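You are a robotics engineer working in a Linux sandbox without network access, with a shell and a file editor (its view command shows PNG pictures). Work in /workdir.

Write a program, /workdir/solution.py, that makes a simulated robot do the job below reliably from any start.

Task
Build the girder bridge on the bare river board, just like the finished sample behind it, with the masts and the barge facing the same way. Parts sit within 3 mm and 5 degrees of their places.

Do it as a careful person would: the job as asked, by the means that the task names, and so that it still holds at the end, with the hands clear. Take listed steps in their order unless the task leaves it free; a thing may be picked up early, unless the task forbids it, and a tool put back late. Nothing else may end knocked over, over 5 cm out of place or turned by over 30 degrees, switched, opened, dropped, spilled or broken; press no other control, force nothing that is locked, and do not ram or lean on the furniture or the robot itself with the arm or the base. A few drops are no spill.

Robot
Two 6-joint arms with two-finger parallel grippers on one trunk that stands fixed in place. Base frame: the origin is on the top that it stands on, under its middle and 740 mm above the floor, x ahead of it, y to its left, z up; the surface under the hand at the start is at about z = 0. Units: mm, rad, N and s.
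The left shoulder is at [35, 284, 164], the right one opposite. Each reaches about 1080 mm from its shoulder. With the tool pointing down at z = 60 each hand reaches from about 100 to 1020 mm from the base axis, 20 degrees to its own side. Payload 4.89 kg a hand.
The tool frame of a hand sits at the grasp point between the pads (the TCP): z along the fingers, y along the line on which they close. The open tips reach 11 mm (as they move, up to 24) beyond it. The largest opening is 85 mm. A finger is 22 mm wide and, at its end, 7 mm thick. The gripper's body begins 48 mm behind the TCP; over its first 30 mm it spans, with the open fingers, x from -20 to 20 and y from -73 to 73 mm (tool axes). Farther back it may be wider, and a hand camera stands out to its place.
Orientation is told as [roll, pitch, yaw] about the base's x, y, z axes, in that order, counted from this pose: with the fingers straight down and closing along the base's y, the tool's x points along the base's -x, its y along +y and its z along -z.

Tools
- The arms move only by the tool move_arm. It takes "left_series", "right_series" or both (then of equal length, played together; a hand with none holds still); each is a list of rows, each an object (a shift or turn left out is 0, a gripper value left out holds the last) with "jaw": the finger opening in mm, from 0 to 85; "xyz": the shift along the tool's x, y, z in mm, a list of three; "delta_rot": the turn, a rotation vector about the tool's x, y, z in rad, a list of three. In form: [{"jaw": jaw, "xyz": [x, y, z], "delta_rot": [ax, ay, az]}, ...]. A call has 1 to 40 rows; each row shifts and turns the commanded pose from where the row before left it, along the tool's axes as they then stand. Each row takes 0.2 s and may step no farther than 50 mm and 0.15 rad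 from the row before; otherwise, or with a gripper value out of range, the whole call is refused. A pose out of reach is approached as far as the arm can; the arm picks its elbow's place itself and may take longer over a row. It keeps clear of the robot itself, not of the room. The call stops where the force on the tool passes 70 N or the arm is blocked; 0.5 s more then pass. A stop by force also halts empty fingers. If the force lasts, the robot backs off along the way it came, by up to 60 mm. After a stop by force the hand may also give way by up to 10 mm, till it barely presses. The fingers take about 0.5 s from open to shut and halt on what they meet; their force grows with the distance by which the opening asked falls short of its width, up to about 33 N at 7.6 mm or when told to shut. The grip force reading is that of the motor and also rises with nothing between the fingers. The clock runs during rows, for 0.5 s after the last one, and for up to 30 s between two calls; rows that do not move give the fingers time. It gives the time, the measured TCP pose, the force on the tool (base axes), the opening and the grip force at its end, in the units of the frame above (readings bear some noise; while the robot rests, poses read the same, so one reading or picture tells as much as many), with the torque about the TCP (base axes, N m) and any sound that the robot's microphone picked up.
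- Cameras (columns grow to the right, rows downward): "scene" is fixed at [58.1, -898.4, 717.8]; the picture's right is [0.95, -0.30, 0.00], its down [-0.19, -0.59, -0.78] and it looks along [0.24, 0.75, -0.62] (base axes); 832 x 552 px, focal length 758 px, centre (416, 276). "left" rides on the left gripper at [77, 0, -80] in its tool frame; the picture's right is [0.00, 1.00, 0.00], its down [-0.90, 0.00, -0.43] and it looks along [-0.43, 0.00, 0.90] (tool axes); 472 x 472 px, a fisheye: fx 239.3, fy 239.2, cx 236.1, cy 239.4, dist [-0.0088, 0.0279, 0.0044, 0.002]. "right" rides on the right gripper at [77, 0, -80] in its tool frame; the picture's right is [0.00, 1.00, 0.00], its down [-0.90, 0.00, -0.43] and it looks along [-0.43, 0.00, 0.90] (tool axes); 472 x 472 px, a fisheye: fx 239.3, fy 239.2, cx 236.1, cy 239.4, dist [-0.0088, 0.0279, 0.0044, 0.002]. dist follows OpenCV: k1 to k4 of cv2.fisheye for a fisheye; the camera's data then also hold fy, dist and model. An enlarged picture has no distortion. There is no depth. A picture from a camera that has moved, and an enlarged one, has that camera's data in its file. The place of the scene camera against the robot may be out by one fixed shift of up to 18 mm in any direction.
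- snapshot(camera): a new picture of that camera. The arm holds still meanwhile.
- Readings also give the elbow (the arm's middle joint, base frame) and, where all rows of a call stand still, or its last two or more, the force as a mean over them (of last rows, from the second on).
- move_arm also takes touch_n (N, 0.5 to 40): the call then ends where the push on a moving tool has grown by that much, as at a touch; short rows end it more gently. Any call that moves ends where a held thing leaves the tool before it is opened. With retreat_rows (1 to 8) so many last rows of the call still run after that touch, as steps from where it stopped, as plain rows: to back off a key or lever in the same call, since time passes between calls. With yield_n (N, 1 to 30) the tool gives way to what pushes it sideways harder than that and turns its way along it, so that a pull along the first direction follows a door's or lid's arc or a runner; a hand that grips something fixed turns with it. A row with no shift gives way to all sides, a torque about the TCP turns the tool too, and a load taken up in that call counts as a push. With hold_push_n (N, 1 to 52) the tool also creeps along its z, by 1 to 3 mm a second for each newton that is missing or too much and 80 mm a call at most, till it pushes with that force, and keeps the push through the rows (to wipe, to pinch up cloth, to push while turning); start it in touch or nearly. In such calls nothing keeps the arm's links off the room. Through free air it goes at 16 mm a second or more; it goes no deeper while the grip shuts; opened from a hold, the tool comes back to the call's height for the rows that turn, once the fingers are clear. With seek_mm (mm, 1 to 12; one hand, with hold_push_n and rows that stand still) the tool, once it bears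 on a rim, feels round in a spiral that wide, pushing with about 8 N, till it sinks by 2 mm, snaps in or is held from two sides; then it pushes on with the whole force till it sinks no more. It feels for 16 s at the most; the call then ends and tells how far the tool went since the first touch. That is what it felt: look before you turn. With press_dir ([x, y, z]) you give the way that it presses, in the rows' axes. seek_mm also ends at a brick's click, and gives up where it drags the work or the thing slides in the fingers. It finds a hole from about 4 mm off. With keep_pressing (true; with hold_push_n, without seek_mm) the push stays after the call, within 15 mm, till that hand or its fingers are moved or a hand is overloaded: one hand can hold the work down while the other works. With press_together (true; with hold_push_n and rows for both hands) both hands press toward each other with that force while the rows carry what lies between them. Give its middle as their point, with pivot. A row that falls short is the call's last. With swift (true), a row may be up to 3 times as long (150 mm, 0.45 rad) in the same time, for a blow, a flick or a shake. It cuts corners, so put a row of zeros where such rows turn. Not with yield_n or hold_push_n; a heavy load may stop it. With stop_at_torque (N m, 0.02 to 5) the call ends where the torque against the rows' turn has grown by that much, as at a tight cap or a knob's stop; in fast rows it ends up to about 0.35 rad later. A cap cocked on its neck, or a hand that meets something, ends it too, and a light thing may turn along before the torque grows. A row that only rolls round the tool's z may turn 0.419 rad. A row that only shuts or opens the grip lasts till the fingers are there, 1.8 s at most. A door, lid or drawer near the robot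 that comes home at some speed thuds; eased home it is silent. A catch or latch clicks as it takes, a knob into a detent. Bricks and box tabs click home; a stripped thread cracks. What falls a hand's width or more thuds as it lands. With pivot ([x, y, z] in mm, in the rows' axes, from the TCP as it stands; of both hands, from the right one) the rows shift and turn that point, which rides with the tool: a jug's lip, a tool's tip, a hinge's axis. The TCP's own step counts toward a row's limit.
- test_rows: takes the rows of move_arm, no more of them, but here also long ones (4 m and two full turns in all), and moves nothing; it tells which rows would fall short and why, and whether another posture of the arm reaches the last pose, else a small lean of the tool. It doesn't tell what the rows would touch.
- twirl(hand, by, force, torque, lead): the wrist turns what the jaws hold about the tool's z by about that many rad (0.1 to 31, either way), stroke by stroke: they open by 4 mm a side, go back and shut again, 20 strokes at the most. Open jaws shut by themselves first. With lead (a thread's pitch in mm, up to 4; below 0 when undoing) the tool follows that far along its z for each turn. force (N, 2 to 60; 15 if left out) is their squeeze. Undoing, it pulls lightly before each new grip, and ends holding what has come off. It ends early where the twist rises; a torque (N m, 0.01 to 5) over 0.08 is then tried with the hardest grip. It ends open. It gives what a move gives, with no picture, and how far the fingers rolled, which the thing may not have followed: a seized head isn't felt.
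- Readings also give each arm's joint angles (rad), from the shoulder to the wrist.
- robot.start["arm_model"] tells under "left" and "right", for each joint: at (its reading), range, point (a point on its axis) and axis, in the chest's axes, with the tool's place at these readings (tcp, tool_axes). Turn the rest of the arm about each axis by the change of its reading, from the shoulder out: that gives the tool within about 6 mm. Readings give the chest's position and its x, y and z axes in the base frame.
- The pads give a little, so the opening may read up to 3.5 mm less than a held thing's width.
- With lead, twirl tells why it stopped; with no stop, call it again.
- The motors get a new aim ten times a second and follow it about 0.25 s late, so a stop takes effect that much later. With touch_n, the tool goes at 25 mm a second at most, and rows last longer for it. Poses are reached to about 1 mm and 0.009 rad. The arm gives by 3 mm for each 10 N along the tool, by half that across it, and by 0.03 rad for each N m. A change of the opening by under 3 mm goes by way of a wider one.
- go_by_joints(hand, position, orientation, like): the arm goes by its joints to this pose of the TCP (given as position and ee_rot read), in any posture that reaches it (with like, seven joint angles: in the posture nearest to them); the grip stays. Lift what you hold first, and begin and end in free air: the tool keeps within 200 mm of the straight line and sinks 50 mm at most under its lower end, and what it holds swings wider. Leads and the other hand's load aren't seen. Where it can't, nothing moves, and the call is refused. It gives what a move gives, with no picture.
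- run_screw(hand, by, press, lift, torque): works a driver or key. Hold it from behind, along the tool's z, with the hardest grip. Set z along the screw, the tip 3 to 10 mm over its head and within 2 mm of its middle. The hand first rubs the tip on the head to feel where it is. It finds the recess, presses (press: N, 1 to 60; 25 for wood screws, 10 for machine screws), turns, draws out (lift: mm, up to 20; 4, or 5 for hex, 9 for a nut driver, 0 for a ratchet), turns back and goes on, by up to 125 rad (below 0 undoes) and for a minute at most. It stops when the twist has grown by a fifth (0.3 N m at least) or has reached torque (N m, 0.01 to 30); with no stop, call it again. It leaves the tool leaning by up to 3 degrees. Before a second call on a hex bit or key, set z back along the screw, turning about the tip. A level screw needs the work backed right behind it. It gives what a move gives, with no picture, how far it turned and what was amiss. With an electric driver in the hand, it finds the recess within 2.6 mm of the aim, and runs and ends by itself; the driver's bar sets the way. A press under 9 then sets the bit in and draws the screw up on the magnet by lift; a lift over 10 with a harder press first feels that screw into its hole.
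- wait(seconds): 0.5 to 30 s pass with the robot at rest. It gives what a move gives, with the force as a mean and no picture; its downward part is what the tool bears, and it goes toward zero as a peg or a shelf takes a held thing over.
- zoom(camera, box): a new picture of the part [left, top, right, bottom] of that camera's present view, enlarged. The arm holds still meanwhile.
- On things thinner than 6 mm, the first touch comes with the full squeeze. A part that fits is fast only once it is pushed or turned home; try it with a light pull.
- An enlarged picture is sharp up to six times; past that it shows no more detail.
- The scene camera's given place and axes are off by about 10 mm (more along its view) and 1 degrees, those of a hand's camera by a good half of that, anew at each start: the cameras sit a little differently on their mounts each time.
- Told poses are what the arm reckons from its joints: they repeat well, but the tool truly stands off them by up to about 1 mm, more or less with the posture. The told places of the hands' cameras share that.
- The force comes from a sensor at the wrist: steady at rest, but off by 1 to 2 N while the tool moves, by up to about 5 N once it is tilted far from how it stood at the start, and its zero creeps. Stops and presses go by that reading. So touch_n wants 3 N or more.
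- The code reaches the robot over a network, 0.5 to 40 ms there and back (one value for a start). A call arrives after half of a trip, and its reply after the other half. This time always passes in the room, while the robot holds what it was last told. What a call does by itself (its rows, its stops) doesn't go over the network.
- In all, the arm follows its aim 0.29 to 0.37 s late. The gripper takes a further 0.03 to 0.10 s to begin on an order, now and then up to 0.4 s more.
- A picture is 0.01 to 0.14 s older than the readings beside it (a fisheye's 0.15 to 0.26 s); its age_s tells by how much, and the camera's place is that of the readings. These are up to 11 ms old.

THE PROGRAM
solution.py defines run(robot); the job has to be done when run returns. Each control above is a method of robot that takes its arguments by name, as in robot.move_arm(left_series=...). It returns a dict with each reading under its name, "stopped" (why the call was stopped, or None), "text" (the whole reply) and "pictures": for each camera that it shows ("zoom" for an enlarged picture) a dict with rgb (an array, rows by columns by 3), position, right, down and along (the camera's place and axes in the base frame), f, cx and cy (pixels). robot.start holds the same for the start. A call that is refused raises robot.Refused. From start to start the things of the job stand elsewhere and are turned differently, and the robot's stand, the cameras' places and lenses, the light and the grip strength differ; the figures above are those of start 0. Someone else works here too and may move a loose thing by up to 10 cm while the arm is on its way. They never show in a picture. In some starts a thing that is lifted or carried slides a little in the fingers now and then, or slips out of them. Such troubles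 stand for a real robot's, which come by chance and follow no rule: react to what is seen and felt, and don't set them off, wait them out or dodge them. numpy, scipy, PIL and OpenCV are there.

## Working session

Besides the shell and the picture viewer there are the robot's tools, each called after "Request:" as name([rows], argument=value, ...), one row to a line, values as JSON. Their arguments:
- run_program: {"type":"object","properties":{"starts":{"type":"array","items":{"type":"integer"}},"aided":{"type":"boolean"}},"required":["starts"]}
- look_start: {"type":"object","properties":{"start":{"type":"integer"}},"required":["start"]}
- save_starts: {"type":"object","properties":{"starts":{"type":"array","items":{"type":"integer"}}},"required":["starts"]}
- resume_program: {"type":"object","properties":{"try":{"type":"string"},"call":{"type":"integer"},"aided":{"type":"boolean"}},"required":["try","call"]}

Start 0 reads:
time_s: 0.0
left_position: [589.3, 185.7, 292.0]
left_ee_rot: [0.0, 0.0, 0.0]
left_force: [0.0, 0.0, 0.0]
left_torque: [0.0, 0.0, 0.0]
left_width: 85.2
left_gripper_force: 0.0
left_joint angles: [0.183, 0.176, 0.0, 1.518, 1.695, 1.571, 0.183]
left_elbow: [131.9, 399.9, 583.0]
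right_position: [498.1, -258.0, 283.9]
right_ee_rot: [0.0, 0.0, 0.0]
right_force: [0.0, 0.0, 0.0]
right_torque: [0.0, 0.0, 0.0]
right_width: 85.2
right_gripper_force: 0.0
right_joint angles: [0.063, -0.094, 0.0, 1.82, 1.728, 1.571, 0.063]
right_elbow: [20.1, -416.1, 587.1]
chest position: [0.1, 0.1, 163.9]
chest axes: [[1.0, 0.0, 0.0], [0.0, 1.0, 0.0], [0.0, 0.0, 1.0]]
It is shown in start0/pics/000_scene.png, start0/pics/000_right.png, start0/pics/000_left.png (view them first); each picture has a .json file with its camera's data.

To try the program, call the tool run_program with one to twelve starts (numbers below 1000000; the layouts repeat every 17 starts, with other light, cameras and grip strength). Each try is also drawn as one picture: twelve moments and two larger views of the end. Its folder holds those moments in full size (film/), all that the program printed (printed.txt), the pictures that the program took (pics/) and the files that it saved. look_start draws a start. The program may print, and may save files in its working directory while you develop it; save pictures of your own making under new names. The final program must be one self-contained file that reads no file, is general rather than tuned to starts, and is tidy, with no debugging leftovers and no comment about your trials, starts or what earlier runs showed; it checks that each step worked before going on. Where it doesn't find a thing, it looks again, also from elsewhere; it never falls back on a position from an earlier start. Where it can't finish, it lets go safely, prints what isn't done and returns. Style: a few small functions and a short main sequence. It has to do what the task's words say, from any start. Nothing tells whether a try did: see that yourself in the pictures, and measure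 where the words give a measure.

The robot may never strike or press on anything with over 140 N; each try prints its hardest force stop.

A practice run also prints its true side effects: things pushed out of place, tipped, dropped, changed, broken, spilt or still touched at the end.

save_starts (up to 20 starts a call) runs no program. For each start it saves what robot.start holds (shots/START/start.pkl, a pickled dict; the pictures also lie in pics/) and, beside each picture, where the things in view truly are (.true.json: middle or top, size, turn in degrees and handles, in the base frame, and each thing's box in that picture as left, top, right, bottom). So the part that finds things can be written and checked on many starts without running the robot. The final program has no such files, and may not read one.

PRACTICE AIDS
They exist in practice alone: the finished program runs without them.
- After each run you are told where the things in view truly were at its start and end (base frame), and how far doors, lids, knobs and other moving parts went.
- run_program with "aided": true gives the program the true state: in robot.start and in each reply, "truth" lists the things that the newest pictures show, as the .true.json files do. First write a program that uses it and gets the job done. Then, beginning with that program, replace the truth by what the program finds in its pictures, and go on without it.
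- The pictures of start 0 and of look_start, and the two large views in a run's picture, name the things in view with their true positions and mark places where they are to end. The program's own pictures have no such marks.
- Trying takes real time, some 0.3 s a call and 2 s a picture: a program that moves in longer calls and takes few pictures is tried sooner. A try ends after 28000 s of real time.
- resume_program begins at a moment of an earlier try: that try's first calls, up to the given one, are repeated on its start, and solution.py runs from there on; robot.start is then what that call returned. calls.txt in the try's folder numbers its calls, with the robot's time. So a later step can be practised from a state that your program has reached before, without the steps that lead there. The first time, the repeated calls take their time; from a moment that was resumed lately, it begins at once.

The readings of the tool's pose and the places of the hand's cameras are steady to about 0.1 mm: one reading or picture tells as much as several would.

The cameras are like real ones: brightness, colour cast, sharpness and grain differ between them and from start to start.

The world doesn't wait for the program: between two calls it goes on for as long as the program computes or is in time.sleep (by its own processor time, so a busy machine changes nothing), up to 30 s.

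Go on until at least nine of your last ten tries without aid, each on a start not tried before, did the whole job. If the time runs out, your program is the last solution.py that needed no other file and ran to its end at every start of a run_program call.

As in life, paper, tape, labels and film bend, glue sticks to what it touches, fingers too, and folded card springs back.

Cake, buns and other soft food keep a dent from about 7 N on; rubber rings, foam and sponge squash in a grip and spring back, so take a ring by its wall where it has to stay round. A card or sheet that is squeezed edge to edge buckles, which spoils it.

```bash
cd /workdir; ls -laR . | head -50; cat start0/pics/*.json; nproc; free -g
```

```text
.:
total 16
drwxr-xr-x  4 agent agent 4096 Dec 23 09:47 .
drwxr-xr-x 22 root  root  4096 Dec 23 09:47 ..
drwxr-xr-x  2 agent agent 4096 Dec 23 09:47 pics
drwxr-xr-x  3 agent agent 4096 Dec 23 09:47 start0

./pics:
total 8
drwxr-xr-x 2 agent agent 4096 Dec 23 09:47 .
drwxr-xr-x 4 agent agent 4096 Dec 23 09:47 ..

./start0:
total 12
drwxr-xr-x 3 agent agent 4096 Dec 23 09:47 .
drwxr-xr-x 4 agent agent 4096 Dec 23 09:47 ..
drwxr-xr-x 2 agent agent 4096 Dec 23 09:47 pics

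./start0/pics:
total 1328
drwxr-xr-x 2 agent agent   4096 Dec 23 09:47 .
drwxr-xr-x 3 agent agent   4096 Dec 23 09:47 ..
-rw-r--r-- 1 agent agent    267 Jan  1  1970 000_left.json
-rw-r--r-- 1 agent agent 300532 Jan  1  1970 000_left.png
-rw-r--r-- 1 agent agent    270 Jan  1  1970 000_right.json
-rw-r--r-- 1 agent agent 300144 Jan  1  1970 000_right.png
-rw-r--r-- 1 agent agent    194 Jan  1  1970 000_scene.json
-rw-r--r-- 1 agent agent 729639 Jan  1  1970 000_scene.png
{"position": [512.5, 185.0, 373.0], "right": [0.0012, 1.0, -0.0005], "down": [0.9034, -0.0009, 0.4287], "along": [0.4287, -0.001, -0.9034], "f": 239.3, "cx": 236.1, "cy": 239.4, "fy": 239.2, "dist": [-0.0088, 0.0279, 0.0044, 0.002], "model": "fisheye", "age_s": 0.26}{"position": [422.2, -256.9, 364.9], "right": [0.0011, 1.0, -0.0006], "down": [0.9029, -0.0008, 0.4297], "along": [0.4297, -0.0011, -0.9029], "f": 239.3, "cx": 236.1, "cy": 239.4, "fy": 239.2, "dist": [-0.0088, 0.0279, 0.0044, 0.002], "model": "fisheye", "age_s": 0.213}{"position": [58.1, -898.4, 717.8], "right": [0.9525, -0.3046, 0.0], "down": [-0.1894, -0.5922, -0.7833], "along": [0.2386, 0.746, -0.6217], "f": 758.3, "cx": 416.0, "cy": 276.0, "age_s": 0.025}2
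               total        used        free      shared  buff/cache   available
Mem:               3           0           3           0           0           3
Swap:              0           0           0
```

View /workdir/start0/pics/000_scene.png

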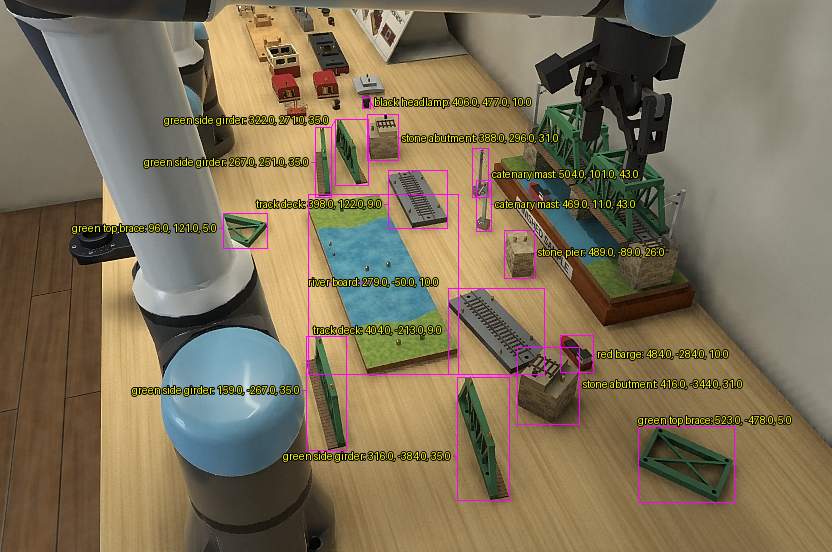

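View /workdir/start0/pics/000_right.png

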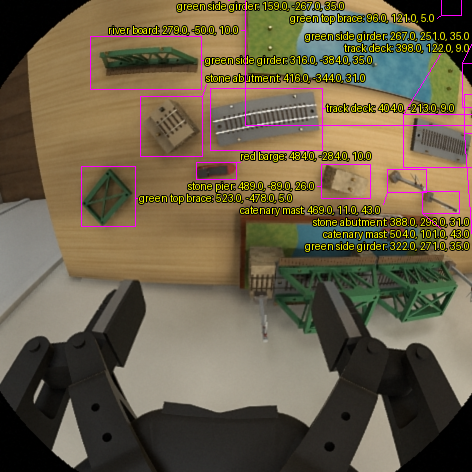

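View /workdir/start0/pics/000_left.png

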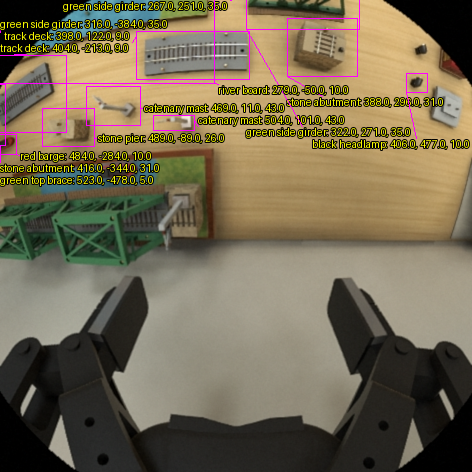

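Request:
save_starts(starts=[0,1,2,3,4,5,6,7,8,9,10,11,12,13,14,15,16])

```text
shots/0: start.pkl, pics/000_scene.true.json, pics/000_right.true.json, pics/000_left.true.json
shots/1: start.pkl, pics/000_scene.true.json, pics/000_right.true.json, pics/000_left.true.json
shots/2: start.pkl, pics/000_scene.true.json, pics/000_right.true.json, pics/000_left.true.json
shots/3: start.pkl, pics/000_scene.true.json, pics/000_right.true.json, pics/000_left.true.json
shots/4: start.pkl, pics/000_scene.true.json, pics/000_right.true.json, pics/000_left.true.json
shots/5: start.pkl, pics/000_scene.true.json, pics/000_right.true.json, pics/000_left.true.json
shots/6: start.pkl, pics/000_scene.true.json, pics/000_right.true.json, pics/000_left.true.json
shots/7: start.pkl, pics/000_scene.true.json, pics/000_right.true.json, pics/000_left.true.json
shots/8: start.pkl, pics/000_scene.true.json, pics/000_right.true.json, pics/000_left.true.json
shots/9: start.pkl, pics/000_scene.true.json, pics/000_right.true.json, pics/000_left.true.json
shots/10: start.pkl, pics/000_scene.true.json, pics/000_right.true.json, pics/000_left.true.json
shots/11: start.pkl, pics/000_scene.true.json, pics/000_right.true.json, pics/000_left.true.json
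shots/12: start.pkl, pics/000_scene.true.json, pics/000_right.true.json, pics/000_left.true.json
shots/13: start.pkl, pics/000_scene.true.json, pics/000_right.true.json, pics/000_left.true.json
shots/14: start.pkl, pics/000_scene.true.json, pics/000_right.true.json, pics/000_left.true.json
shots/15: start.pkl, pics/000_scene.true.json, pics/000_right.true.json, pics/000_left.true.json
shots/16: start.pkl, pics/000_scene.true.json, pics/000_right.true.json, pics/000_left.true.json
```

Request:
look_start(start=1)

```text
time_s: 0.0
left_position: [532.5, 175.8, 256.2]
left_ee_rot: [0.0, 0.002, 0.0]
left_force: [0.0, 0.0, 0.0]
left_torque: [0.0, 0.0, 0.0]
left_width: 85.2
left_gripper_force: 0.0
left_joint angles: [0.223, 0.079, 0.0, 1.723, 1.801, 1.571, 0.223]
left_elbow: [91.0, 406.1, 588.0]
right_position: [559.8, -325.2, 325.4]
right_ee_rot: [0.0, 0.0, 0.0]
right_force: [0.0, 0.0, 0.0]
right_torque: [0.0, 0.0, 0.0]
right_width: 85.2
right_gripper_force: 0.1
right_joint angles: [-0.079, -0.002, 0.0, 1.627, 1.625, 1.571, -0.08]
right_elbow: [59.9, -413.0, 589.1]
chest position: [-0.0, -0.2, 164.2]
chest axes: [[1.0, 0.0004, 0.0], [-0.0004, 1.0, 0.0], [0.0, 0.0, 1.0]]
pictures: runs/002_start1/pics/000_scene.png, runs/002_start1/pics/000_right.png, runs/002_start1/pics/000_left.png
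```

```bash
cd /workdir; python3 -c "
import json
d=json.load(open('shots/0/pics/000_scene.true.json'))
print(type(d))
for x in (d if isinstance(d,list) else d.items()): print(x)
import pickle
s=pickle.load(open('shots/0/start.pkl','rb'))
for k,v in s.items():
    if k!='pictures': print(k,v)
print({k:{kk:(vv if kk!='rgb' else vv.shape) for kk,vv in v.items()} for k,v in s['pictures'].items()})
"; python3 -V; pip list 2>/dev/null; which gcc g++ cc
```

```text
<class 'dict'>
('time_s', 0.0)
('things', [{'name': 'stone pier', 'centre': [489.0, -89.0, 26.0], 'size': [28.0, 56.0, 52.0], 'yaw': 169.0, 'tilt': 0, 'foot_top_z': [0.0, 52.0], 'box': [504, 230, 534, 278]}, {'name': 'red barge', 'centre': [484.0, -284.0, 10.0], 'size': [59.0, 18.0, 19.0], 'yaw': 96.0, 'tilt': 0, 'foot_top_z': [0.0, 19.0], 'box': [560, 335, 593, 372]}, {'name': 'stone abutment', 'centre': [416.0, -344.0, 31.0], 'size': [48.0, 56.0, 62.0], 'yaw': 125.0, 'tilt': 0, 'foot_top_z': [0.0, 62.0], 'box': [517, 347, 579, 424]}, {'name': 'track deck', 'centre': [404.0, -213.0, 9.0], 'size': [150.0, 58.0, 17.0], 'yaw': -78.0, 'tilt': 0, 'foot_top_z': [0.0, 17.0], 'box': [448, 288, 544, 374]}, {'name': 'green top brace', 'centre': [523.0, -478.0, 5.0], 'size': [88.0, 58.0, 9.0], 'yaw': 129.0, 'tilt': 0, 'foot_top_z': [0.0, 9.0], 'box': [638, 426, 734, 502]}, {'name': 'catenary mast', 'centre': [469.0, 11.0, 43.0], 'size': [18.0, 32.0, 86.0], 'yaw': -46.0, 'tilt': 0, 'foot_top_z': [0.0, 86.0], 'box': [476, 180, 491, 231]}, {'name': 'green side girder', 'centre': [159.0, -267.0, 35.0], 'size': [146.0, 20.0, 69.0], 'yaw': -91.0, 'tilt': 0, 'foot_top_z': [0.0, 69.0], 'box': [306, 336, 346, 450]}, {'name': 'green side girder', 'centre': [316.0, -384.0, 35.0], 'size': [146.0, 20.0, 69.0], 'yaw': 84.0, 'tilt': 0, 'foot_top_z':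 [0.0, 69.0], 'box': [457, 377, 509, 500]}, {'name': 'stone abutment', 'centre': [388.0, 296.0, 31.0], 'size': [48.0, 56.0, 62.0], 'yaw': -8.0, 'tilt': 0, 'foot_top_z': [0.0, 62.0], 'box': [367, 114, 398, 160]}, {'name': 'track deck', 'centre': [398.0, 122.0, 9.0], 'size': [150.0, 58.0, 17.0], 'yaw': -91.0, 'tilt': 0, 'foot_top_z': [0.0, 17.0], 'box': [388, 170, 447, 228]}, {'name': 'green top brace', 'centre': [96.0, 121.0, 5.0], 'size': [88.0, 58.0, 9.0], 'yaw': -37.0, 'tilt': 0, 'foot_top_z': [0.0, 9.0], 'box': [223, 213, 267, 248]}, {'name': 'catenary mast', 'centre': [504.0, 101.0, 43.0], 'size': [18.0, 32.0, 86.0], 'yaw': 1.0, 'tilt': 0, 'foot_top_z': [0.0, 86.0], 'box': [472, 148, 488, 197]}, {'name': 'green side girder', 'centre': [267.0, 251.0, 35.0], 'size': [146.0, 20.0, 69.0], 'yaw': -99.0, 'tilt': 0, 'foot_top_z': [0.0, 69.0], 'box': [315, 127, 331, 197]}, {'name': 'green side girder', 'centre': [322.0, 271.0, 35.0], 'size': [146.0, 20.0, 69.0], 'yaw': 91.0, 'tilt': 0, 'foot_top_z': [0.0, 69.0], 'box': [335, 119, 368, 185]}, {'name': 'river board', 'centre': [279.0, -50.0, 10.0], 'size': [380.0, 120.0, 20.0], 'yaw': -90.0, 'tilt': 0, 'foot_top_z': [0.0, 20.0], 'box': [308, 194, 458, 374]}, {'name': 'black headlamp', 'centre': [406.0, 477.0, 10.0], 'size': [14.0, 13.0, 20.0], 'yaw': 160.0, 'tilt': 0, 'foot_top_z': [0.0, 20.0], 'box': [362, 97, 370, 108]}])
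stopped None
text time_s: 0.0
left_position: [589.3, 185.7, 292.0]
left_ee_rot: [0.0, 0.0, 0.0]
left_force: [0.0, 0.0, 0.0]
left_torque: [0.0, 0.0, 0.0]
left_width: 85.2
left_gripper_force: 0.0
left_joint angles: [0.183, 0.176, 0.0, 1.518, 1.695, 1.571, 0.183]
left_elbow: [131.9, 399.9, 583.0]
right_position: [498.1, -258.0, 283.9]
right_ee_rot: [0.0, 0.0, 0.0]
right_force: [0.0, 0.0, 0.0]
right_torque: [0.0, 0.0, 0.0]
right_width: 85.2
right_gripper_force: 0.0
right_joint angles: [0.063, -0.094, 0.0, 1.82, 1.728, 1.571, 0.063]
right_elbow: [20.1, -416.1, 587.1]
chest position: [0.1, 0.1, 163.9]
chest axes: [[1.0, 0.0, 0.0], [0.0, 1.0, 0.0], [0.0, 0.0, 1.0]]
time_s 0.0
left_position [589.3, 185.7, 292.0]
left_ee_rot [0.0, 0.0, 0.0]
left_force [0.0, 0.0, 0.0]
left_torque [0.0, 0.0, 0.0]
left_width 85.2
left_gripper_force 0.0
left_joint angles [0.183, 0.176, 0.0, 1.518, 1.695, 1.571, 0.183]
left_elbow [131.9, 399.9, 583.0]
right_position [498.1, -258.0, 283.9]
right_ee_rot [0.0, 0.0, 0.0]
right_force [0.0, 0.0, 0.0]
right_torque [0.0, 0.0, 0.0]
right_width 85.2
right_gripper_force 0.0
right_joint angles [0.063, -0.094, 0.0, 1.82, 1.728, 1.571, 0.063]
right_elbow [20.1, -416.1, 587.1]
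chest position [0.1, 0.1, 163.9]
chest axes [[1.0, 0.0, 0.0], [0.0, 1.0, 0.0], [0.0, 0.0, 1.0]]
arm_model {'left': {'at': [0.18326, 0.17558, 0.0, 1.51896, 1.69402, 1.57062, 0.18326], 'range': [[-2.96706, 2.96706], [-1.65806, 1.95477], [0.0, 0.0], [0.03491, 2.86234], [-1.15192, 4.76475], [-2.96706, 2.96706], [-3.05433, 3.05433]], 'point': [[60.0, 420.0, 0.0], [34.8, 284.3, 0.0], [34.8, 284.3, 0.0], [131.7, 399.6, 418.5], [514.2, 328.7, 370.1], [491.0, 203.8, 370.1], [589.3, 185.6, 270.1]], 'axis': [[0.0, 0.0, -1.0], [0.1823, 0.9832, 0.0], [0.0, 0.0, 0.0], [0.1823, 0.9832, 0.0], [-0.1823, -0.9832, 0.0], [0.9832, -0.1823, -0.0005], [0.0005, 0.0, 1.0]], 'slides': [False, False, False, False, False, False, False], 'tcp': [589.2, 185.6, 128.0], 'tool_axes': [[-1.0, 0.0, 0.0005], [0.0, 1.0, 0.0], [-0.0005, 0.0, -1.0]]}, 'right': {'at': [0.06318, -0.09355, 0.0, 1.8209, 1.7277, 1.57097, 0.06301], 'range': [[-2.96706, 2.96706], [-1.65806, 1.95477], [0.0, 0.0], [0.03491, 2.86234], [-1.15192, 4.76475], [-2.96706, 2.96706], [-3.05433, 3.05433]], 'point': [[60.0, -420.0, 0.0], [51.3, -282.3, 0.0], [51.3, -282.3, 0.0], [19.9, -415.5, 423.2], [406.3, -391.1, 362.1], [398.3, -264.3, 362.1], [498.2, -258.0, 262.1]], 'axis': [[0.0, 0.0, 1.0], [-0.0632, 0.998, 0.0], [0.0, 0.0, 0.0], [-0.0632, 0.998, 0.0], [0.0632, -0.998, 0.0], [-0.998, -0.0632, -0.0004], [0.0004, -0.0002, -1.0]], 'slides': [False, False, False, False, False, False, False], 'tcp': [498.2, -258.0, 120.1], 'tool_axes': [[-1.0, -0.0003, -0.0004], [-0.0003, 1.0, -0.0002], [0.0004, -0.0002, -1.0]]}}
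{'scene': {'position': array([  58.1, -898.4,  717.8]), 'right': array([ 0.9525, -0.3046,  0.    ]), 'down': array([-0.1894, -0.5922, -0.7833]), 'along': array([ 0.2386,  0.746 , -0.6217]), 'f': 758.3, 'cx': 416.0, 'cy': 276.0, 'age_s': 0.025, 'rgb': (552, 832, 3)}, 'right': {'position': array([ 422.2, -256.9,  364.9]), 'right': array([ 1.1e-03,  1.0e+00, -6.0e-04]), 'down': array([ 9.029e-01, -8.000e-04,  4.297e-01]), 'along': array([ 0.4297, -0.0011, -0.9029]), 'f': 239.3, 'cx': 236.1, 'cy': 239.4, 'fy': 239.2, 'dist': array([-0.0088,  0.0279,  0.0044,  0.002 ]), 'model': 'fisheye', 'age_s': 0.213, 'rgb': (472, 472, 3)}, 'left': {'position': array([512.5, 185. , 373. ]), 'right': array([ 1.2e-03,  1.0e+00, -5.0e-04]), 'down': array([ 9.034e-01, -9.000e-04,  4.287e-01]), 'along': array([ 0.4287, -0.001 , -0.9034]), 'f': 239.3, 'cx': 236.1, 'cy': 239.4, 'fy': 239.2, 'dist': array([-0.0088,  0.0279,  0.0044,  0.002 ]), 'model': 'fisheye', 'age_s': 0.26, 'rgb': (472, 472, 3)}}
Python 3.13.15which: no gcc in (/usr/local/sbin:/usr/local/bin:/usr/sbin:/usr/bin:/sbin:/bin)
which: no g++ in (/usr/local/sbin:/usr/local/bin:/usr/sbin:/usr/bin:/sbin:/bin)
which: no cc in (/usr/local/sbin:/usr/local/bin:/usr/sbin:/usr/bin:/sbin:/bin)
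```

View /workdir/runs/002_start1/pics/000_scene.png

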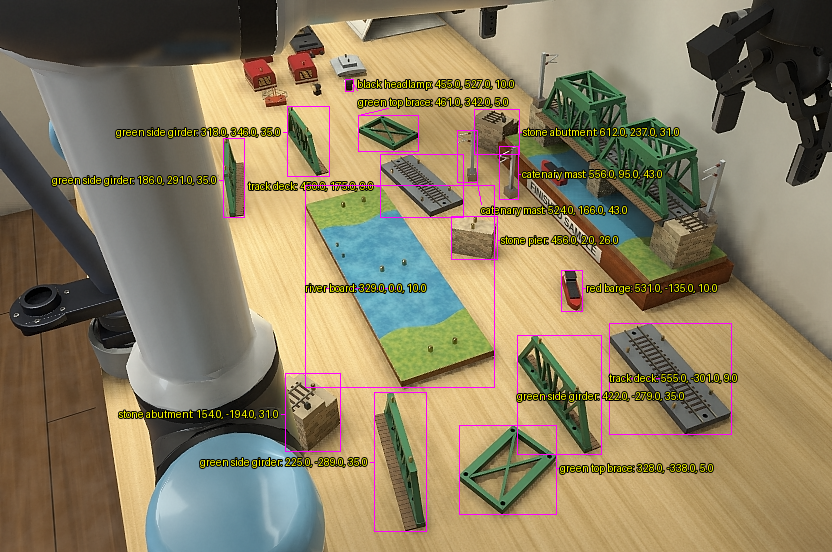

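```bash
cd /workdir; mkdir -p dev; cat > dev/lay.py <<'E'
import json,glob,pickle
for s in range(17):
    T={}
    for c in ['scene','left','right']:
        d=json.load(open(f'shots/{s}/pics/000_{c}.true.json'))
        for t in d['things']:
            T[(t['name'],tuple(t['centre']))]=t
    st=pickle.load(open(f'shots/{s}/start.pkl','rb'))
    print('---',s,st['left_position'],st['right_position'],st['pictures']['scene']['position'])
    for k in sorted(T): 
        t=T[k]; print('  ',t['name'],t['centre'],t['yaw'],t['size'] if s==0 else '',t['tilt'] or '',[ (a,b) for a,b in t.items() if a not in('name','centre','size','yaw','tilt','foot_top_z','box')] or '')
E
python3 dev/lay.py; python3 -c "
import numpy,scipy,cv2,PIL;print(numpy.__version__,scipy.__version__,cv2.__version__,PIL.__version__)
import importlib
for m in ['matplotlib','torch','sklearn','numba','skimage']:
    try: importlib.import_module(m);print(m)
    except Exception as e: print('no',m)"
```

```text
--- 0 [589.3, 185.7, 292.0] [498.1, -258.0, 283.9] [  58.1 -898.4  717.8]
   black headlamp [406.0, 477.0, 10.0] 160.0 [14.0, 13.0, 20.0]  
   catenary mast [469.0, 11.0, 43.0] -46.0 [18.0, 32.0, 86.0]  
   catenary mast [504.0, 101.0, 43.0] 1.0 [18.0, 32.0, 86.0]  
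   green side girder [159.0, -267.0, 35.0] -91.0 [146.0, 20.0, 69.0]  
   green side girder [267.0, 251.0, 35.0] -99.0 [146.0, 20.0, 69.0]  
   green side girder [316.0, -384.0, 35.0] 84.0 [146.0, 20.0, 69.0]  
   green side girder [322.0, 271.0, 35.0] 91.0 [146.0, 20.0, 69.0]  
   green top brace [96.0, 121.0, 5.0] -37.0 [88.0, 58.0, 9.0]  
   green top brace [523.0, -478.0, 5.0] 129.0 [88.0, 58.0, 9.0]  
   red barge [484.0, -284.0, 10.0] 96.0 [59.0, 18.0, 19.0]  
   river board [279.0, -50.0, 10.0] -90.0 [380.0, 120.0, 20.0]  
   stone abutment [388.0, 296.0, 31.0] -8.0 [48.0, 56.0, 62.0]  
   stone abutment [416.0, -344.0, 31.0] 125.0 [48.0, 56.0, 62.0]  
   stone pier [489.0, -89.0, 26.0] 169.0 [28.0, 56.0, 52.0]  
   track deck [398.0, 122.0, 9.0] -91.0 [150.0, 58.0, 17.0]  
   track deck [404.0, -213.0, 9.0] -78.0 [150.0, 58.0, 17.0]  
--- 1 [532.5, 175.8, 256.2] [559.8, -325.2, 325.4] [  77.5 -720.8  684. ]
   black headlamp [455.0, 527.0, 10.0] 160.0   
   catenary mast [524.0, 166.0, 43.0] -112.0   
   catenary mast [556.0, 95.0, 43.0] -85.0   
   green side girder [186.0, 291.0, 35.0] 77.0   
   green side girder [225.0, -289.0, 35.0] -98.0   
   green side girder [318.0, 346.0, 35.0] 93.0   
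   green side girder [422.0, -279.0, 35.0] 90.0   
   green top brace [328.0, -338.0, 5.0] -157.0   
   green top brace [461.0, 342.0, 5.0] 113.0   
   red barge [531.0, -135.0, 10.0] -111.0   
   river board [329.0, 0.0, 10.0] -90.0   
   stone abutment [154.0, -194.0, 31.0] -154.0   
   stone abutment [612.0, 237.0, 31.0] -151.0   
   stone pier [456.0, 2.0, 26.0] -129.0   
   track deck [450.0, 175.0, 9.0] -82.0   
   track deck [555.0, -301.0, 9.0] -91.0   
--- 2 [561.7, 278.4, 246.1] [529.8, -284.2, 344.2] [-424.2 -739.5 1549.7]
   black headlamp [396.0, 535.0, 10.0] -160.0   
   black headlamp [456.0, 527.0, 10.0] 160.0   
   catenary mast [437.0, 272.0, 43.0] -137.0   
   catenary mast [551.0, 108.0, 43.0] -78.0   
   green side girder [183.0, 301.0, 35.0] -130.0   
   green side girder [304.0, 294.0, 35.0] 94.0   
   green side girder [308.0, -290.0, 35.0] -105.0   
   green side girder [385.0, -317.0, 35.0] -72.0   
   green top brace [118.0, -176.0, 5.0] 54.0   
   green top brace [405.0, 452.0, 5.0] -87.0   
   red barge [482.0, -189.0, 10.0] -67.0   
   stone abutment [448.0, 79.0, 31.0] -143.0   
   stone abutment [464.0, -27.0, 31.0] -6.0   
   stone pier [165.0, 41.0, 26.0] 128.0   
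   track deck [525.0, -328.0, 9.0] -34.0   
   track deck [587.0, 282.0, 9.0] -17.0   
--- 3 [557.5, 229.9, 274.0] [632.3, -383.5, 293.9] [ 56.7 711.3 671.7]
   black headlamp [455.0, 527.0, 10.0] 160.0   
   catenary mast [521.0, 61.0, 43.0] -104.0   
   catenary mast [547.0, -18.0, 43.0] 88.0   
   green side girder [189.0, 202.0, 35.0] -83.0   
   green side girder [215.0, -300.0, 35.0] -121.0   
   green side girder [326.0, -304.0, 35.0] 77.0   
   green side girder [340.0, 329.0, 35.0] 86.0   
   green top brace [410.0, 311.0, 5.0] -91.0   
   green top brace [436.0, -402.0, 5.0] 47.0   
   red barge [557.0, -84.0, 10.0] -87.0   
   river board [329.0, 0.0, 10.0] -90.0   
   stone abutment [526.0, 292.0, 31.0] 83.0   
   stone abutment [569.0, -355.0, 31.0] 119.0   
   stone pier [471.0, 5.0, 26.0] -80.0   
   track deck [457.0, 129.0, 9.0] -90.0   
   track deck [459.0, -152.0, 9.0] -79.0   
--- 4 [560.8, 21.9, 258.1] [474.9, -441.3, 260.1] [ 174.9 -980.2  391.3]
   catenary mast [486.0, 70.0, 43.0] -153.0   
   catenary mast [514.0, 17.0, 43.0] -83.0   
   green side girder [229.0, 152.0, 35.0] 80.0   
   green side girder [310.0, -452.0, 35.0] -83.0   
   green side girder [337.0, 190.0, 35.0] 91.0   
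   green side girder [391.0, -392.0, 35.0] 100.0   
   green top brace [460.0, 338.0, 5.0] -143.0   
   green top brace [482.0, -523.0, 5.0] -1.0   
   red barge [544.0, -238.0, 10.0] -51.0   
   river board [329.0, -100.0, 10.0] -90.0   
   stone abutment [491.0, -64.0, 31.0] -100.0   
   stone abutment [579.0, -322.0, 31.0] -25.0   
   stone pier [452.0, -353.0, 26.0] -166.0   
   track deck [450.0, -190.0, 9.0] -79.0   
   track deck [593.0, 223.0, 9.0] -12.0   
--- 5 [647.2, 261.2, 283.9] [571.2, -300.9, 325.1] [103.1 761.9 645.2]
   black headlamp [455.0, 527.0, 10.0] 160.0   
   catenary mast [521.0, 208.0, 43.0] -150.0   
   catenary mast [528.0, 88.0, 43.0] 84.0   
   green side girder [209.0, 250.0, 35.0] -119.0   
   green side girder [243.0, -303.0, 35.0] -104.0   
   green side girder [339.0, 322.0, 35.0] 90.0   
   green side girder [401.0, -278.0, 35.0] -109.0   
   green top brace [408.0, -476.0, 5.0] -1.0   
   green top brace [477.0, 410.0, 5.0] 108.0   
   red barge [529.0, -100.0, 10.0] -96.0   
   stone abutment [522.0, -410.0, 31.0] 84.0   
   stone abutment [649.0, 265.0, 31.0] -42.0   
   stone pier [550.0, -207.0, 26.0] -119.0   
   track deck [440.0, 150.0, 9.0] -92.0   
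   track deck [459.0, -79.0, 9.0] -99.0   
--- 6 [386.8, -36.1, 343.9] [350.6, -896.4, 328.7] [-87.3  57.2 912.1]
   black headlamp [396.0, 35.0, 10.0] -160.0   
   black headlamp [456.0, 27.0, 10.0] 160.0   
   catenary mast [477.0, -300.0, 43.0] -142.0   
   catenary mast [557.0, -434.0, 43.0] 178.0   
   green side girder [250.0, -206.0, 35.0] 100.0   
   green side girder [288.0, -804.0, 35.0] -102.0   
   green side girder [396.0, -198.0, 35.0] 77.0   
   green side girder [413.0, -826.0, 35.0] 76.0   
   green top brace [470.0, -76.0, 5.0] -4.0   
   green top brace [596.0, -836.0, 5.0] -70.0   
   red barge [483.0, -679.0, 10.0] -156.0   
   stone abutment [141.0, -899.0, 31.0] 25.0   
   stone abutment [172.0, -210.0, 31.0] 103.0   
   stone pier [507.0, -169.0, 26.0] -13.0   
   track deck [173.0, -722.0, 9.0] 76.0   
   track deck [471.0, -433.0, 9.0] -76.0   
--- 7 [469.0, 308.1, 297.9] [552.5, -97.5, 259.7] [-57.5 968.3 475.7]
   black headlamp [296.0, 585.0, 10.0] -160.0   
   black headlamp [356.0, 577.0, 10.0] 160.0   
   catenary mast [355.0, 229.0, 43.0] -8.0   
   catenary mast [403.0, 207.0, 43.0] -98.0   
   green side girder [79.0, 259.0, 35.0] -35.0   
   green side girder [232.0, 337.0, 35.0] 101.0   
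   green side girder [274.0, -286.0, 35.0] 74.0   
   green top brace [401.0, 492.0, 5.0] 145.0   
   green top brace [462.0, -322.0, 5.0] 65.0   
   red barge [456.0, -59.0, 10.0] -91.0   
   river board [229.0, 50.0, 10.0] -90.0   
   stone abutment [371.0, 330.0, 31.0] -53.0   
   stone abutment [373.0, -214.0, 31.0] 1.0   
   stone pier [464.0, 335.0, 26.0] 47.0   
   track deck [345.0, -71.0, 9.0] -83.0   
   track deck [377.0, 100.0, 9.0] -94.0   
--- 8 [568.2, 233.8, 270.2] [536.8, -163.8, 248.2] [ 168.  -751.3  658.5]
   black headlamp [456.0, 527.0, 10.0] 160.0   
   catenary mast [477.0, 53.0, 43.0] -84.0   
   catenary mast [543.0, 85.0, 43.0] 118.0   
   green side girder [276.0, -323.0, 35.0] -89.0   
   green side girder [280.0, 297.0, 35.0] -105.0   
   green side girder [328.0, -326.0, 35.0] 92.0   
   green side girder [362.0, 318.0, 35.0] 105.0   
   green top brace [115.0, -236.0, 5.0] 32.0   
   green top brace [582.0, 384.0, 5.0] 125.0   
   red barge [538.0, -91.0, 10.0] -74.0   
   river board [329.0, 0.0, 10.0] -90.0   
   stone abutment [478.0, -377.0, 31.0] -142.0   
   stone abutment [618.0, 261.0, 31.0] 5.0   
   stone pier [555.0, 4.0, 26.0] -162.0   
   track deck [464.0, 256.0, 9.0] 93.0   
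   track deck [467.0, -176.0, 9.0] -93.0   
--- 9 [573.6, 182.3, 316.6] [555.0, -315.3, 256.6] [ 65.7 838.9 665.8]
   catenary mast [511.0, 86.0, 43.0] 116.0   
   catenary mast [547.0, -28.0, 43.0] -20.0   
   green side girder [211.0, -309.0, 35.0] -88.0   
   green side girder [293.0, 315.0, 35.0] -110.0   
   green side girder [331.0, -342.0, 35.0] 95.0   
   green side girder [390.0, 285.0, 35.0] -117.0   
   green top brace [393.0, 428.0, 5.0] 109.0   
   green top brace [432.0, -297.0, 5.0] -140.0   
   red barge [548.0, -161.0, 10.0] 102.0   
   river board [329.0, 0.0, 10.0] -90.0   
   stone abutment [465.0, 12.0, 31.0] -150.0   
   stone abutment [533.0, 291.0, 31.0] -107.0   
   stone pier [212.0, -8.0, 26.0] 14.0   
   track deck [186.0, 170.0, 9.0] 85.0   
   track deck [565.0, -289.0, 9.0] -79.0   
--- 10 [586.9, 544.2, 256.0] [558.8, -44.8, 345.0] [ -14.6 -726.4  641.1]
   black headlamp [456.0, 627.0, 10.0] 160.0   
   catenary mast [438.0, 209.0, 43.0] 70.0   
   catenary mast [441.0, 155.0, 43.0] -57.0   
   green side girder [189.0, 376.0, 35.0] -120.0   
   green side girder [240.0, -242.0, 35.0] -127.0   
   green side girder [336.0, -186.0, 35.0] 86.0   
   green side girder [401.0, 384.0, 35.0] 77.0   
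   green top brace [314.0, 506.0, 5.0] 87.0   
   green top brace [477.0, -342.0, 5.0] 152.0   
   grey cab roof [480.0, 705.0, 14.0] -95.0   
   red barge [508.0, 3.0, 10.0] -98.0   
   stone abutment [167.0, 160.0, 31.0] -130.0   
   stone abutment [485.0, -202.0, 31.0] -73.0   
   stone pier [189.0, 90.0, 26.0] 92.0   
   track deck [441.0, -70.0, 9.0] -96.0   
   track deck [546.0, 408.0, 9.0] 24.0   
--- 11 [536.8, 164.3, 341.2] [628.4, -351.9, 314.7] [ 63.6 765.3 763.2]
   catenary mast [410.0, 278.0, 43.0] 154.0   
   catenary mast [447.0, 228.0, 43.0] -91.0   
   green side girder [231.0, -292.0, 35.0] -95.0   
   green side girder [248.0, 332.0, 35.0] -99.0   
   green side girder [311.0, -242.0, 35.0] 93.0   
   green side girder [333.0, 399.0, 35.0] 108.0   
   green top brace [77.0, 238.0, 5.0] -57.0   
   green top brace [134.0, -220.0, 5.0] 108.0   
   red barge [474.0, -42.0, 10.0] -49.0   
   river board [279.0, 50.0, 10.0] -90.0   
   stone abutment [415.0, -195.0, 31.0] -95.0   
   stone abutment [479.0, 313.0, 31.0] -17.0   
   stone pier [520.0, -172.0, 26.0] 1.0   
   track deck [396.0, -76.0, 9.0] -85.0   
   track deck [406.0, 113.0, 9.0] 73.0   
--- 12 [468.4, 308.4, 314.1] [548.8, -116.8, 310.7] [ -45.5   97.4 1063.2]
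   black headlamp [396.0, 535.0, 10.0] -160.0   
   black headlamp [456.0, 527.0, 10.0] 160.0   
   catenary mast [538.0, 196.0, 43.0] -96.0   
   catenary mast [549.0, 90.0, 43.0] -54.0   
   green side girder [199.0, -230.0, 35.0] 63.0   
   green side girder [253.0, 296.0, 35.0] -130.0   
   green side girder [385.0, 327.0, 35.0] 71.0   
   green side girder [397.0, -298.0, 35.0] 129.0   
   green top brace [546.0, -274.0, 5.0] -53.0   
   green top brace [551.0, 415.0, 5.0] 13.0   
   red barge [542.0, -158.0, 10.0] -36.0   
   stone abutment [481.0, -2.0, 31.0] 172.0   
   stone abutment [562.0, 287.0, 31.0] 25.0   
   stone pier [465.0, 251.0, 26.0] 157.0   
   track deck [443.0, -128.0, 9.0] -94.0   
   track deck [455.0, 125.0, 9.0] -92.0   
--- 13 [474.8, -4.3, 250.3] [530.0, -503.7, 276.1] [  9.  684.1 668.7]
   catenary mast [455.0, 188.0, 43.0] -119.0   
   catenary mast [553.0, -72.0, 43.0] -62.0   
   green side girder [198.0, 197.0, 35.0] -87.0   
   green side girder [278.0, -413.0, 35.0] -64.0   
   green side girder [297.0, 202.0, 35.0] 106.0   
   green side girder [374.0, -396.0, 35.0] 80.0   
   green top brace [514.0, 348.0, 5.0] -26.0   
   green top brace [539.0, -417.0, 5.0] 78.0   
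   red barge [550.0, -257.0, 10.0] -105.0   
   river board [329.0, -100.0, 10.0] -90.0   
   stone abutment [446.0, -410.0, 31.0] -170.0   
   stone abutment [525.0, 168.0, 31.0] 15.0   
   stone pier [537.0, -165.0, 26.0] -103.0   
   track deck [443.0, -254.0, 9.0] -88.0   
   track deck [457.0, 4.0, 9.0] -86.0   
--- 14 [480.1, 290.6, 258.5] [518.2, -214.5, 332.9] [ -51.2 -869.2  467.2]
   black headlamp [296.0, 535.0, 10.0] -160.0   
   black headlamp [356.0, 527.0, 10.0] 160.0   
   catenary mast [372.0, 29.0, 43.0] -84.0   
   catenary mast [411.0, 122.0, 43.0] -12.0   
   green side girder [98.0, 238.0, 35.0] -111.0   
   green side girder [181.0, -310.0, 35.0] -84.0   
   green side girder [266.0, -308.0, 35.0] 63.0   
   green side girder [280.0, 309.0, 35.0] 91.0   
   green top brace [309.0, -458.0, 5.0] 90.0   
   green top brace [373.0, 384.0, 5.0] -121.0   
   red barge [442.0, -151.0, 10.0] -27.0   
   stone abutment [253.0, 449.0, 31.0] 134.0   
   stone abutment [367.0, -57.0, 31.0] 64.0   
   stone pier [350.0, 149.0, 26.0] -7.0   
   track deck [416.0, 267.0, 9.0] 4.0   
   track deck [449.0, -256.0, 9.0] -18.0   
--- 15 [511.1, 231.4, 321.3] [566.4, -254.9, 319.8] [ 105.4   80.6 1077.5]
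   black headlamp [456.0, 527.0, 10.0] 160.0   
   catenary mast [485.0, 79.0, 43.0] -160.0   
   catenary mast [535.0, 135.0, 43.0] -38.0   
   green side girder [290.0, -342.0, 35.0] -61.0   
   green side girder [304.0, 285.0, 35.0] -75.0   
   green side girder [383.0, 333.0, 35.0] 104.0   
   green side girder [418.0, -288.0, 35.0] 122.0   
   green top brace [189.0, 290.0, 5.0] -8.0   
   green top brace [647.0, -288.0, 5.0] -91.0   
   red barge [553.0, -111.0, 10.0] -99.0   
   river board [329.0, 0.0, 10.0] -90.0   
   stone abutment [134.0, -212.0, 31.0] -102.0   
   stone abutment [292.0, 447.0, 31.0] 132.0   
   stone pier [537.0, -16.0, 26.0] -12.0   
   track deck [467.0, -114.0, 9.0] -92.0   
   track deck [508.0, 341.0, 9.0] 111.0   
--- 16 [575.5, 393.4, 328.2] [551.9, -101.0, 309.1] [  -9.6   40.9 1118.9]
   black headlamp [456.0, 527.0, 10.0] 160.0   
   catenary mast [463.0, 146.0, 43.0] 67.0   
   catenary mast [528.0, 116.0, 43.0] -129.0   
   green side girder [179.0, -321.0, 35.0] -83.0   
   green side girder [315.0, 333.0, 35.0] -95.0   
   green side girder [350.0, -357.0, 35.0] -100.0   
   green side girder [395.0, 334.0, 35.0] 82.0   
   green top brace [462.0, -233.0, 5.0] -87.0   
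   green top brace [541.0, 449.0, 5.0] -142.0   
   red barge [544.0, -20.0, 10.0] -64.0   
   river board [329.0, 0.0, 10.0] -90.0   
   stone abutment [215.0, 349.0, 31.0] -36.0   
   stone abutment [498.0, -448.0, 31.0] -127.0   
   stone pier [176.0, 162.0, 26.0] -57.0   
   track deck [457.0, -61.0, 9.0] -83.0   
   track deck [556.0, 293.0, 9.0] 28.0   
2.3.5 1.16.1 4.12.0 12.3.0
no matplotlib
no torch
no sklearn
no numba
no skimage
```

```bash
cd /workdir; cat > dev/mont.py <<'E'
import sys,cv2,numpy as np
def mont(files,out,cols,scale=1.0):
    ims=[cv2.imread(f) if isinstance(f,str) else f for f in files]
    ims=[cv2.resize(i,None,fx=scale,fy=scale,interpolation=cv2.INTER_AREA if scale<1 else cv2.INTER_CUBIC) for i in ims]
    h=max(i.shape[0] for i in ims);w=max(i.shape[1] for i in ims)
    rows=(len(ims)+cols-1)//cols
    M=np.zeros((rows*h,cols*w,3),np.uint8)
    for k,i in enumerate(ims):
        M[k//cols*h:k//cols*h+i.shape[0],k%cols*w:k%cols*w+i.shape[1]]=i
    cv2.imwrite(out,M)
if __name__=='__main__':
    mont(sys.argv[4:],sys.argv[1],int(sys.argv[2]),float(sys.argv[3]))
E
ls shots/0/pics; python3 dev/mont.py /tmp/m.png 3 0.75 shots/{2,3,4,5,6,7,10,12,14}/pics/000_scene.png
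```

```text
000_left.json
000_left.png
000_left.true.json
000_right.json
000_right.png
000_right.true.json
000_scene.json
000_scene.png
000_scene.true.json
```

View /tmp/m.png

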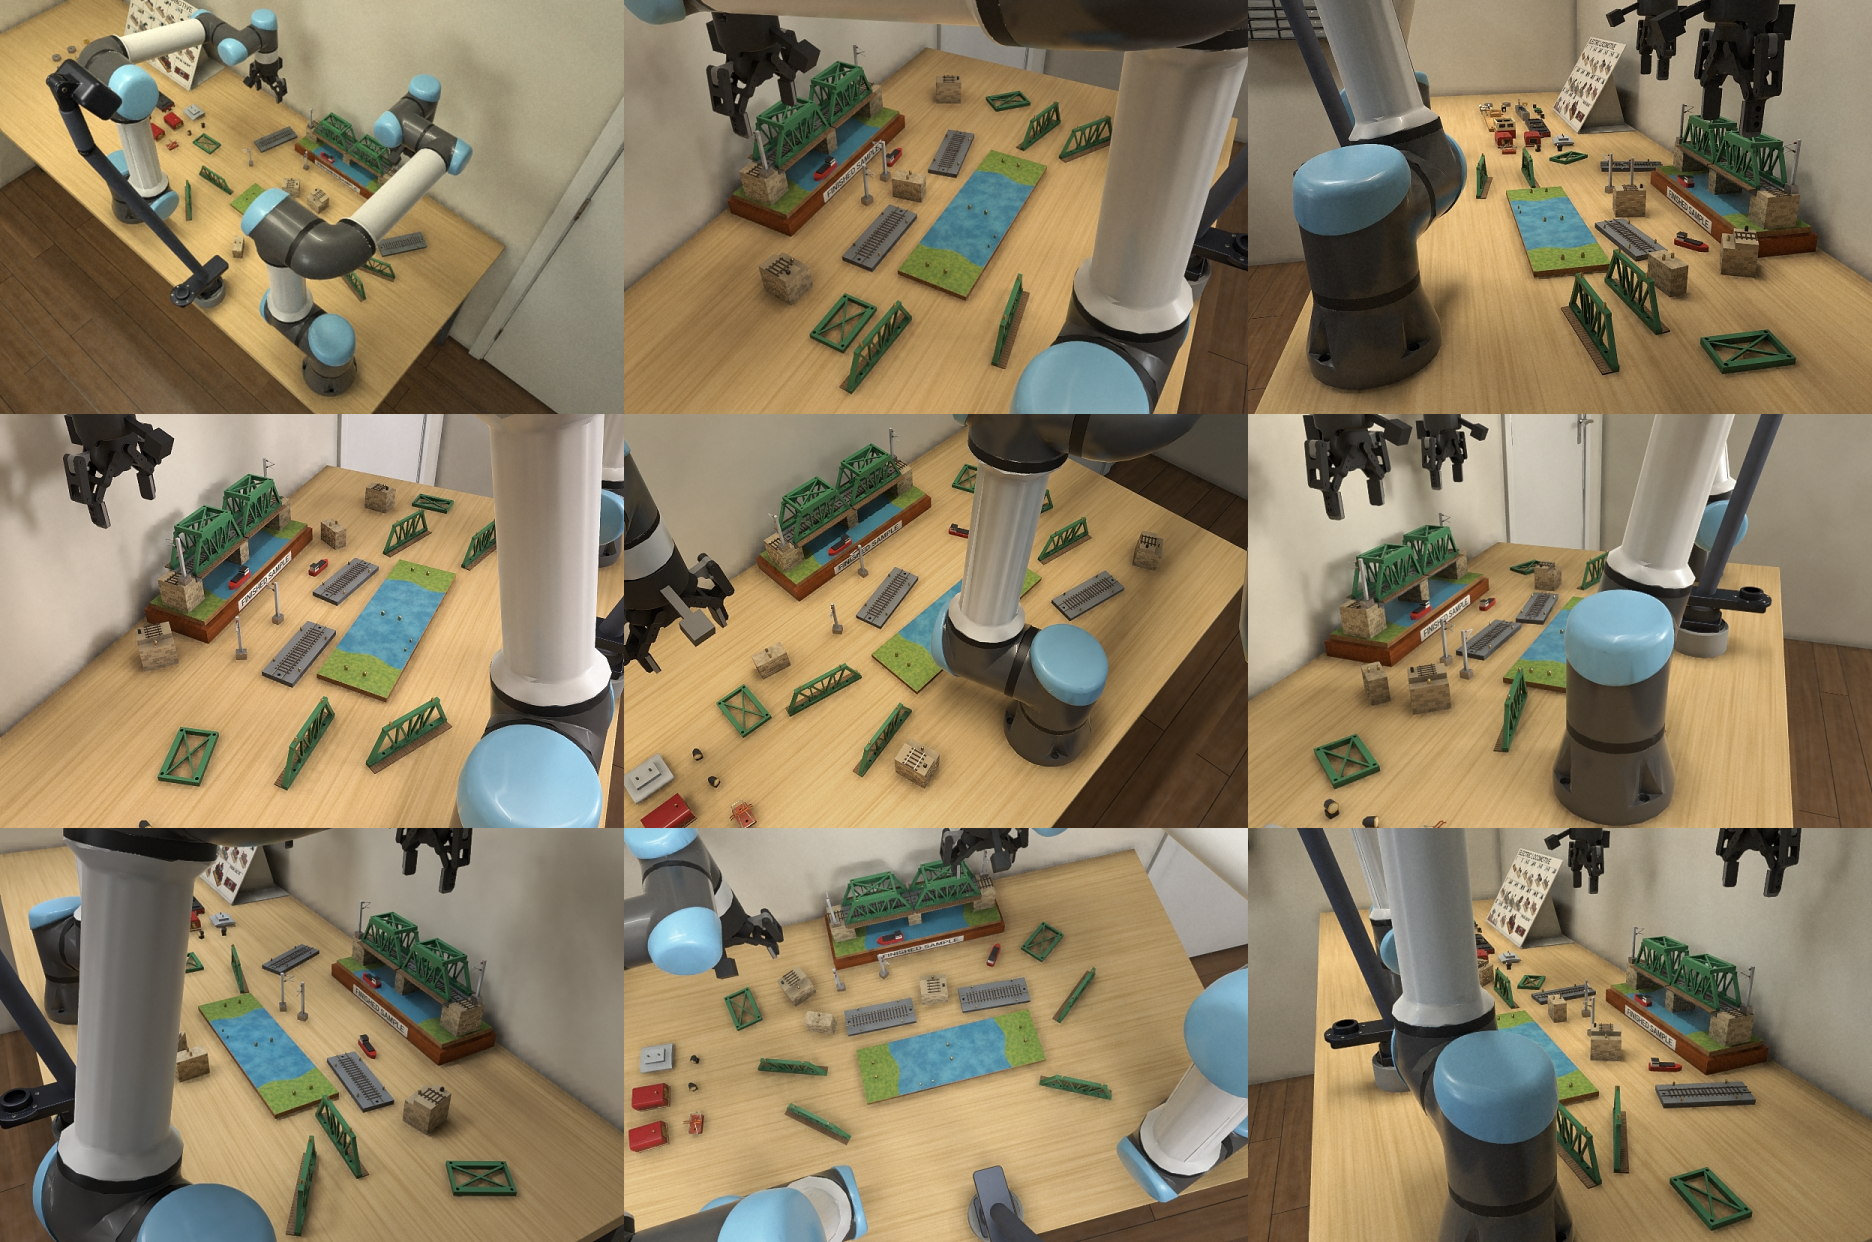

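```bash
cd /workdir; cat > dev/base.py <<'E'
import numpy as np, pickle, time, cv2
from scipy.spatial.transform import Rotation as Rot
R0=np.diag([-1.,1,-1])
def rot(yaw=0,pitch=0,roll=0): return Rot.from_euler('xyz',[roll,pitch,yaw]).as_matrix()@R0
class Arm:
    def __init__(s,robot,side):
        s.r=robot;s.side=side;s.last=robot.start;s.read(robot.start);s.cp=s.p.copy();s.cR=s.R.copy()
    def read(s,d):
        s.last=d
        s.p=np.array(d[s.side+'_position'],float);s.R=Rot.from_euler('xyz',d[s.side+'_ee_rot']).as_matrix()@R0
        s.f=np.array(d[s.side+'_force']);s.w=d[s.side+'_width']
    def rows(s,way,step=45,astep=0.14):
        p,R=s.p,s.R;out=[]
        for q,Q,jaw in way:
            q=np.array(q,float);Q=R if Q is None else Q
            rv=Rot.from_matrix(R.T@Q).as_rotvec()
            n=max(1,int(np.ceil(max(np.linalg.norm(q-p)/step,np.linalg.norm(rv)/astep))))
            for i in range(n):
                Ri=R@Rot.from_rotvec(rv*i/n).as_matrix()
                row={'xyz':(Ri.T@(q-p)/n).tolist(),'delta_rot':(rv/n).tolist()}
                if jaw is not None: row['jaw']=jaw
                out.append(row)
            p,R=q,Q
        return out
    def go(s,q,Q=None,jaw=None,step=45,**k):
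        return s.path([(q,Q,jaw)],step=step,**k)
    def path(s,way,step=45,**k):
        rows=s.rows(way,step)
        for i in range(0,len(rows),40):
            d=s.r.move_arm(**{s.side+'_series':rows[i:i+40]},**k);s.read(d)
            if d['stopped']: print('STOP',d['stopped']);break
        return d
    def raw(s,rows,**k):
        d=s.r.move_arm(**{s.side+'_series':rows},**k);s.read(d);return d
def project(c,P):
    P=np.atleast_2d(P)-c['position'];x=P@c['right'];y=P@c['down'];z=P@c['along']
    if c.get('model')=='fisheye':
        r=np.hypot(x,y);t=np.arctan2(r,z);k=c['dist'];td=t*(1+k[0]*t**2+k[1]*t**4+k[2]*t**6+k[3]*t**8);s=td/np.maximum(r,1e-9)
        return np.c_[c['cx']+c['f']*x*s,c['cy']+c['fy']*y*s]
    return np.c_[c['cx']+c['f']*x/z,c['cy']+c.get('fy',c['f'])*y/z]
E
cat dev/base.py > solution.py; cat >> solution.py <<'E'
def run(robot):
    L=Arm(robot,'left');R=Arm(robot,'right')
    print(robot.start.get('truth'))
    t=time.time()
    d=L.go([400,350,330],rot());print(time.time()-t,d['text'],d['pictures'].keys())
    out=[]
    def look(a,target,dist,az,el,size,name):
        # camera looks at target from azimuth az(0: from -x) elevation el
        Q=rot(yaw=az,pitch=-(np.pi/2-el)+0.443)
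        along=Q@np.array([-0.4287,0,0.9034]);c=np.array(target)-dist*along
        p=c-Q@np.array([77,0,-80.])
        t=time.time()
        d=a.go(p,Q);print(name,p.round(),a.p,time.time()-t)
        pic=robot.snapshot(camera=a.side);c=pic['pictures'][a.side];print(time.time()-t)
        u=project(c,np.array(target,float))[0];h=size/dist*239/2
        z=robot.zoom(camera=a.side,box=[int(u[0]-h),int(u[1]-h),int(u[0]+h),int(u[1]+h)]);print(time.time()-t,z['text'])
        print({k:(v if k!='rgb' else v.shape) for k,v in z['pictures']['zoom'].items()})
        out.append((name,c,z['pictures']['zoom'],a.p,a.R))
    look(R,[279,-50,10],330,0,np.pi/2,420,'board')
    look(R,[404,-213,10],260,0,np.pi/2,180,'deck')
    look(R,[416,-344,50],220,0,np.pi/2,100,'abut')
    look(R,[489,-89,50],220,0,1.3,100,'pier')
    look(R,[630,-50,90],350,0,1.0,450,'sample')
    pickle.dump(out,open('ex1.pkl','wb'))
E
```

```text
(no output)
```

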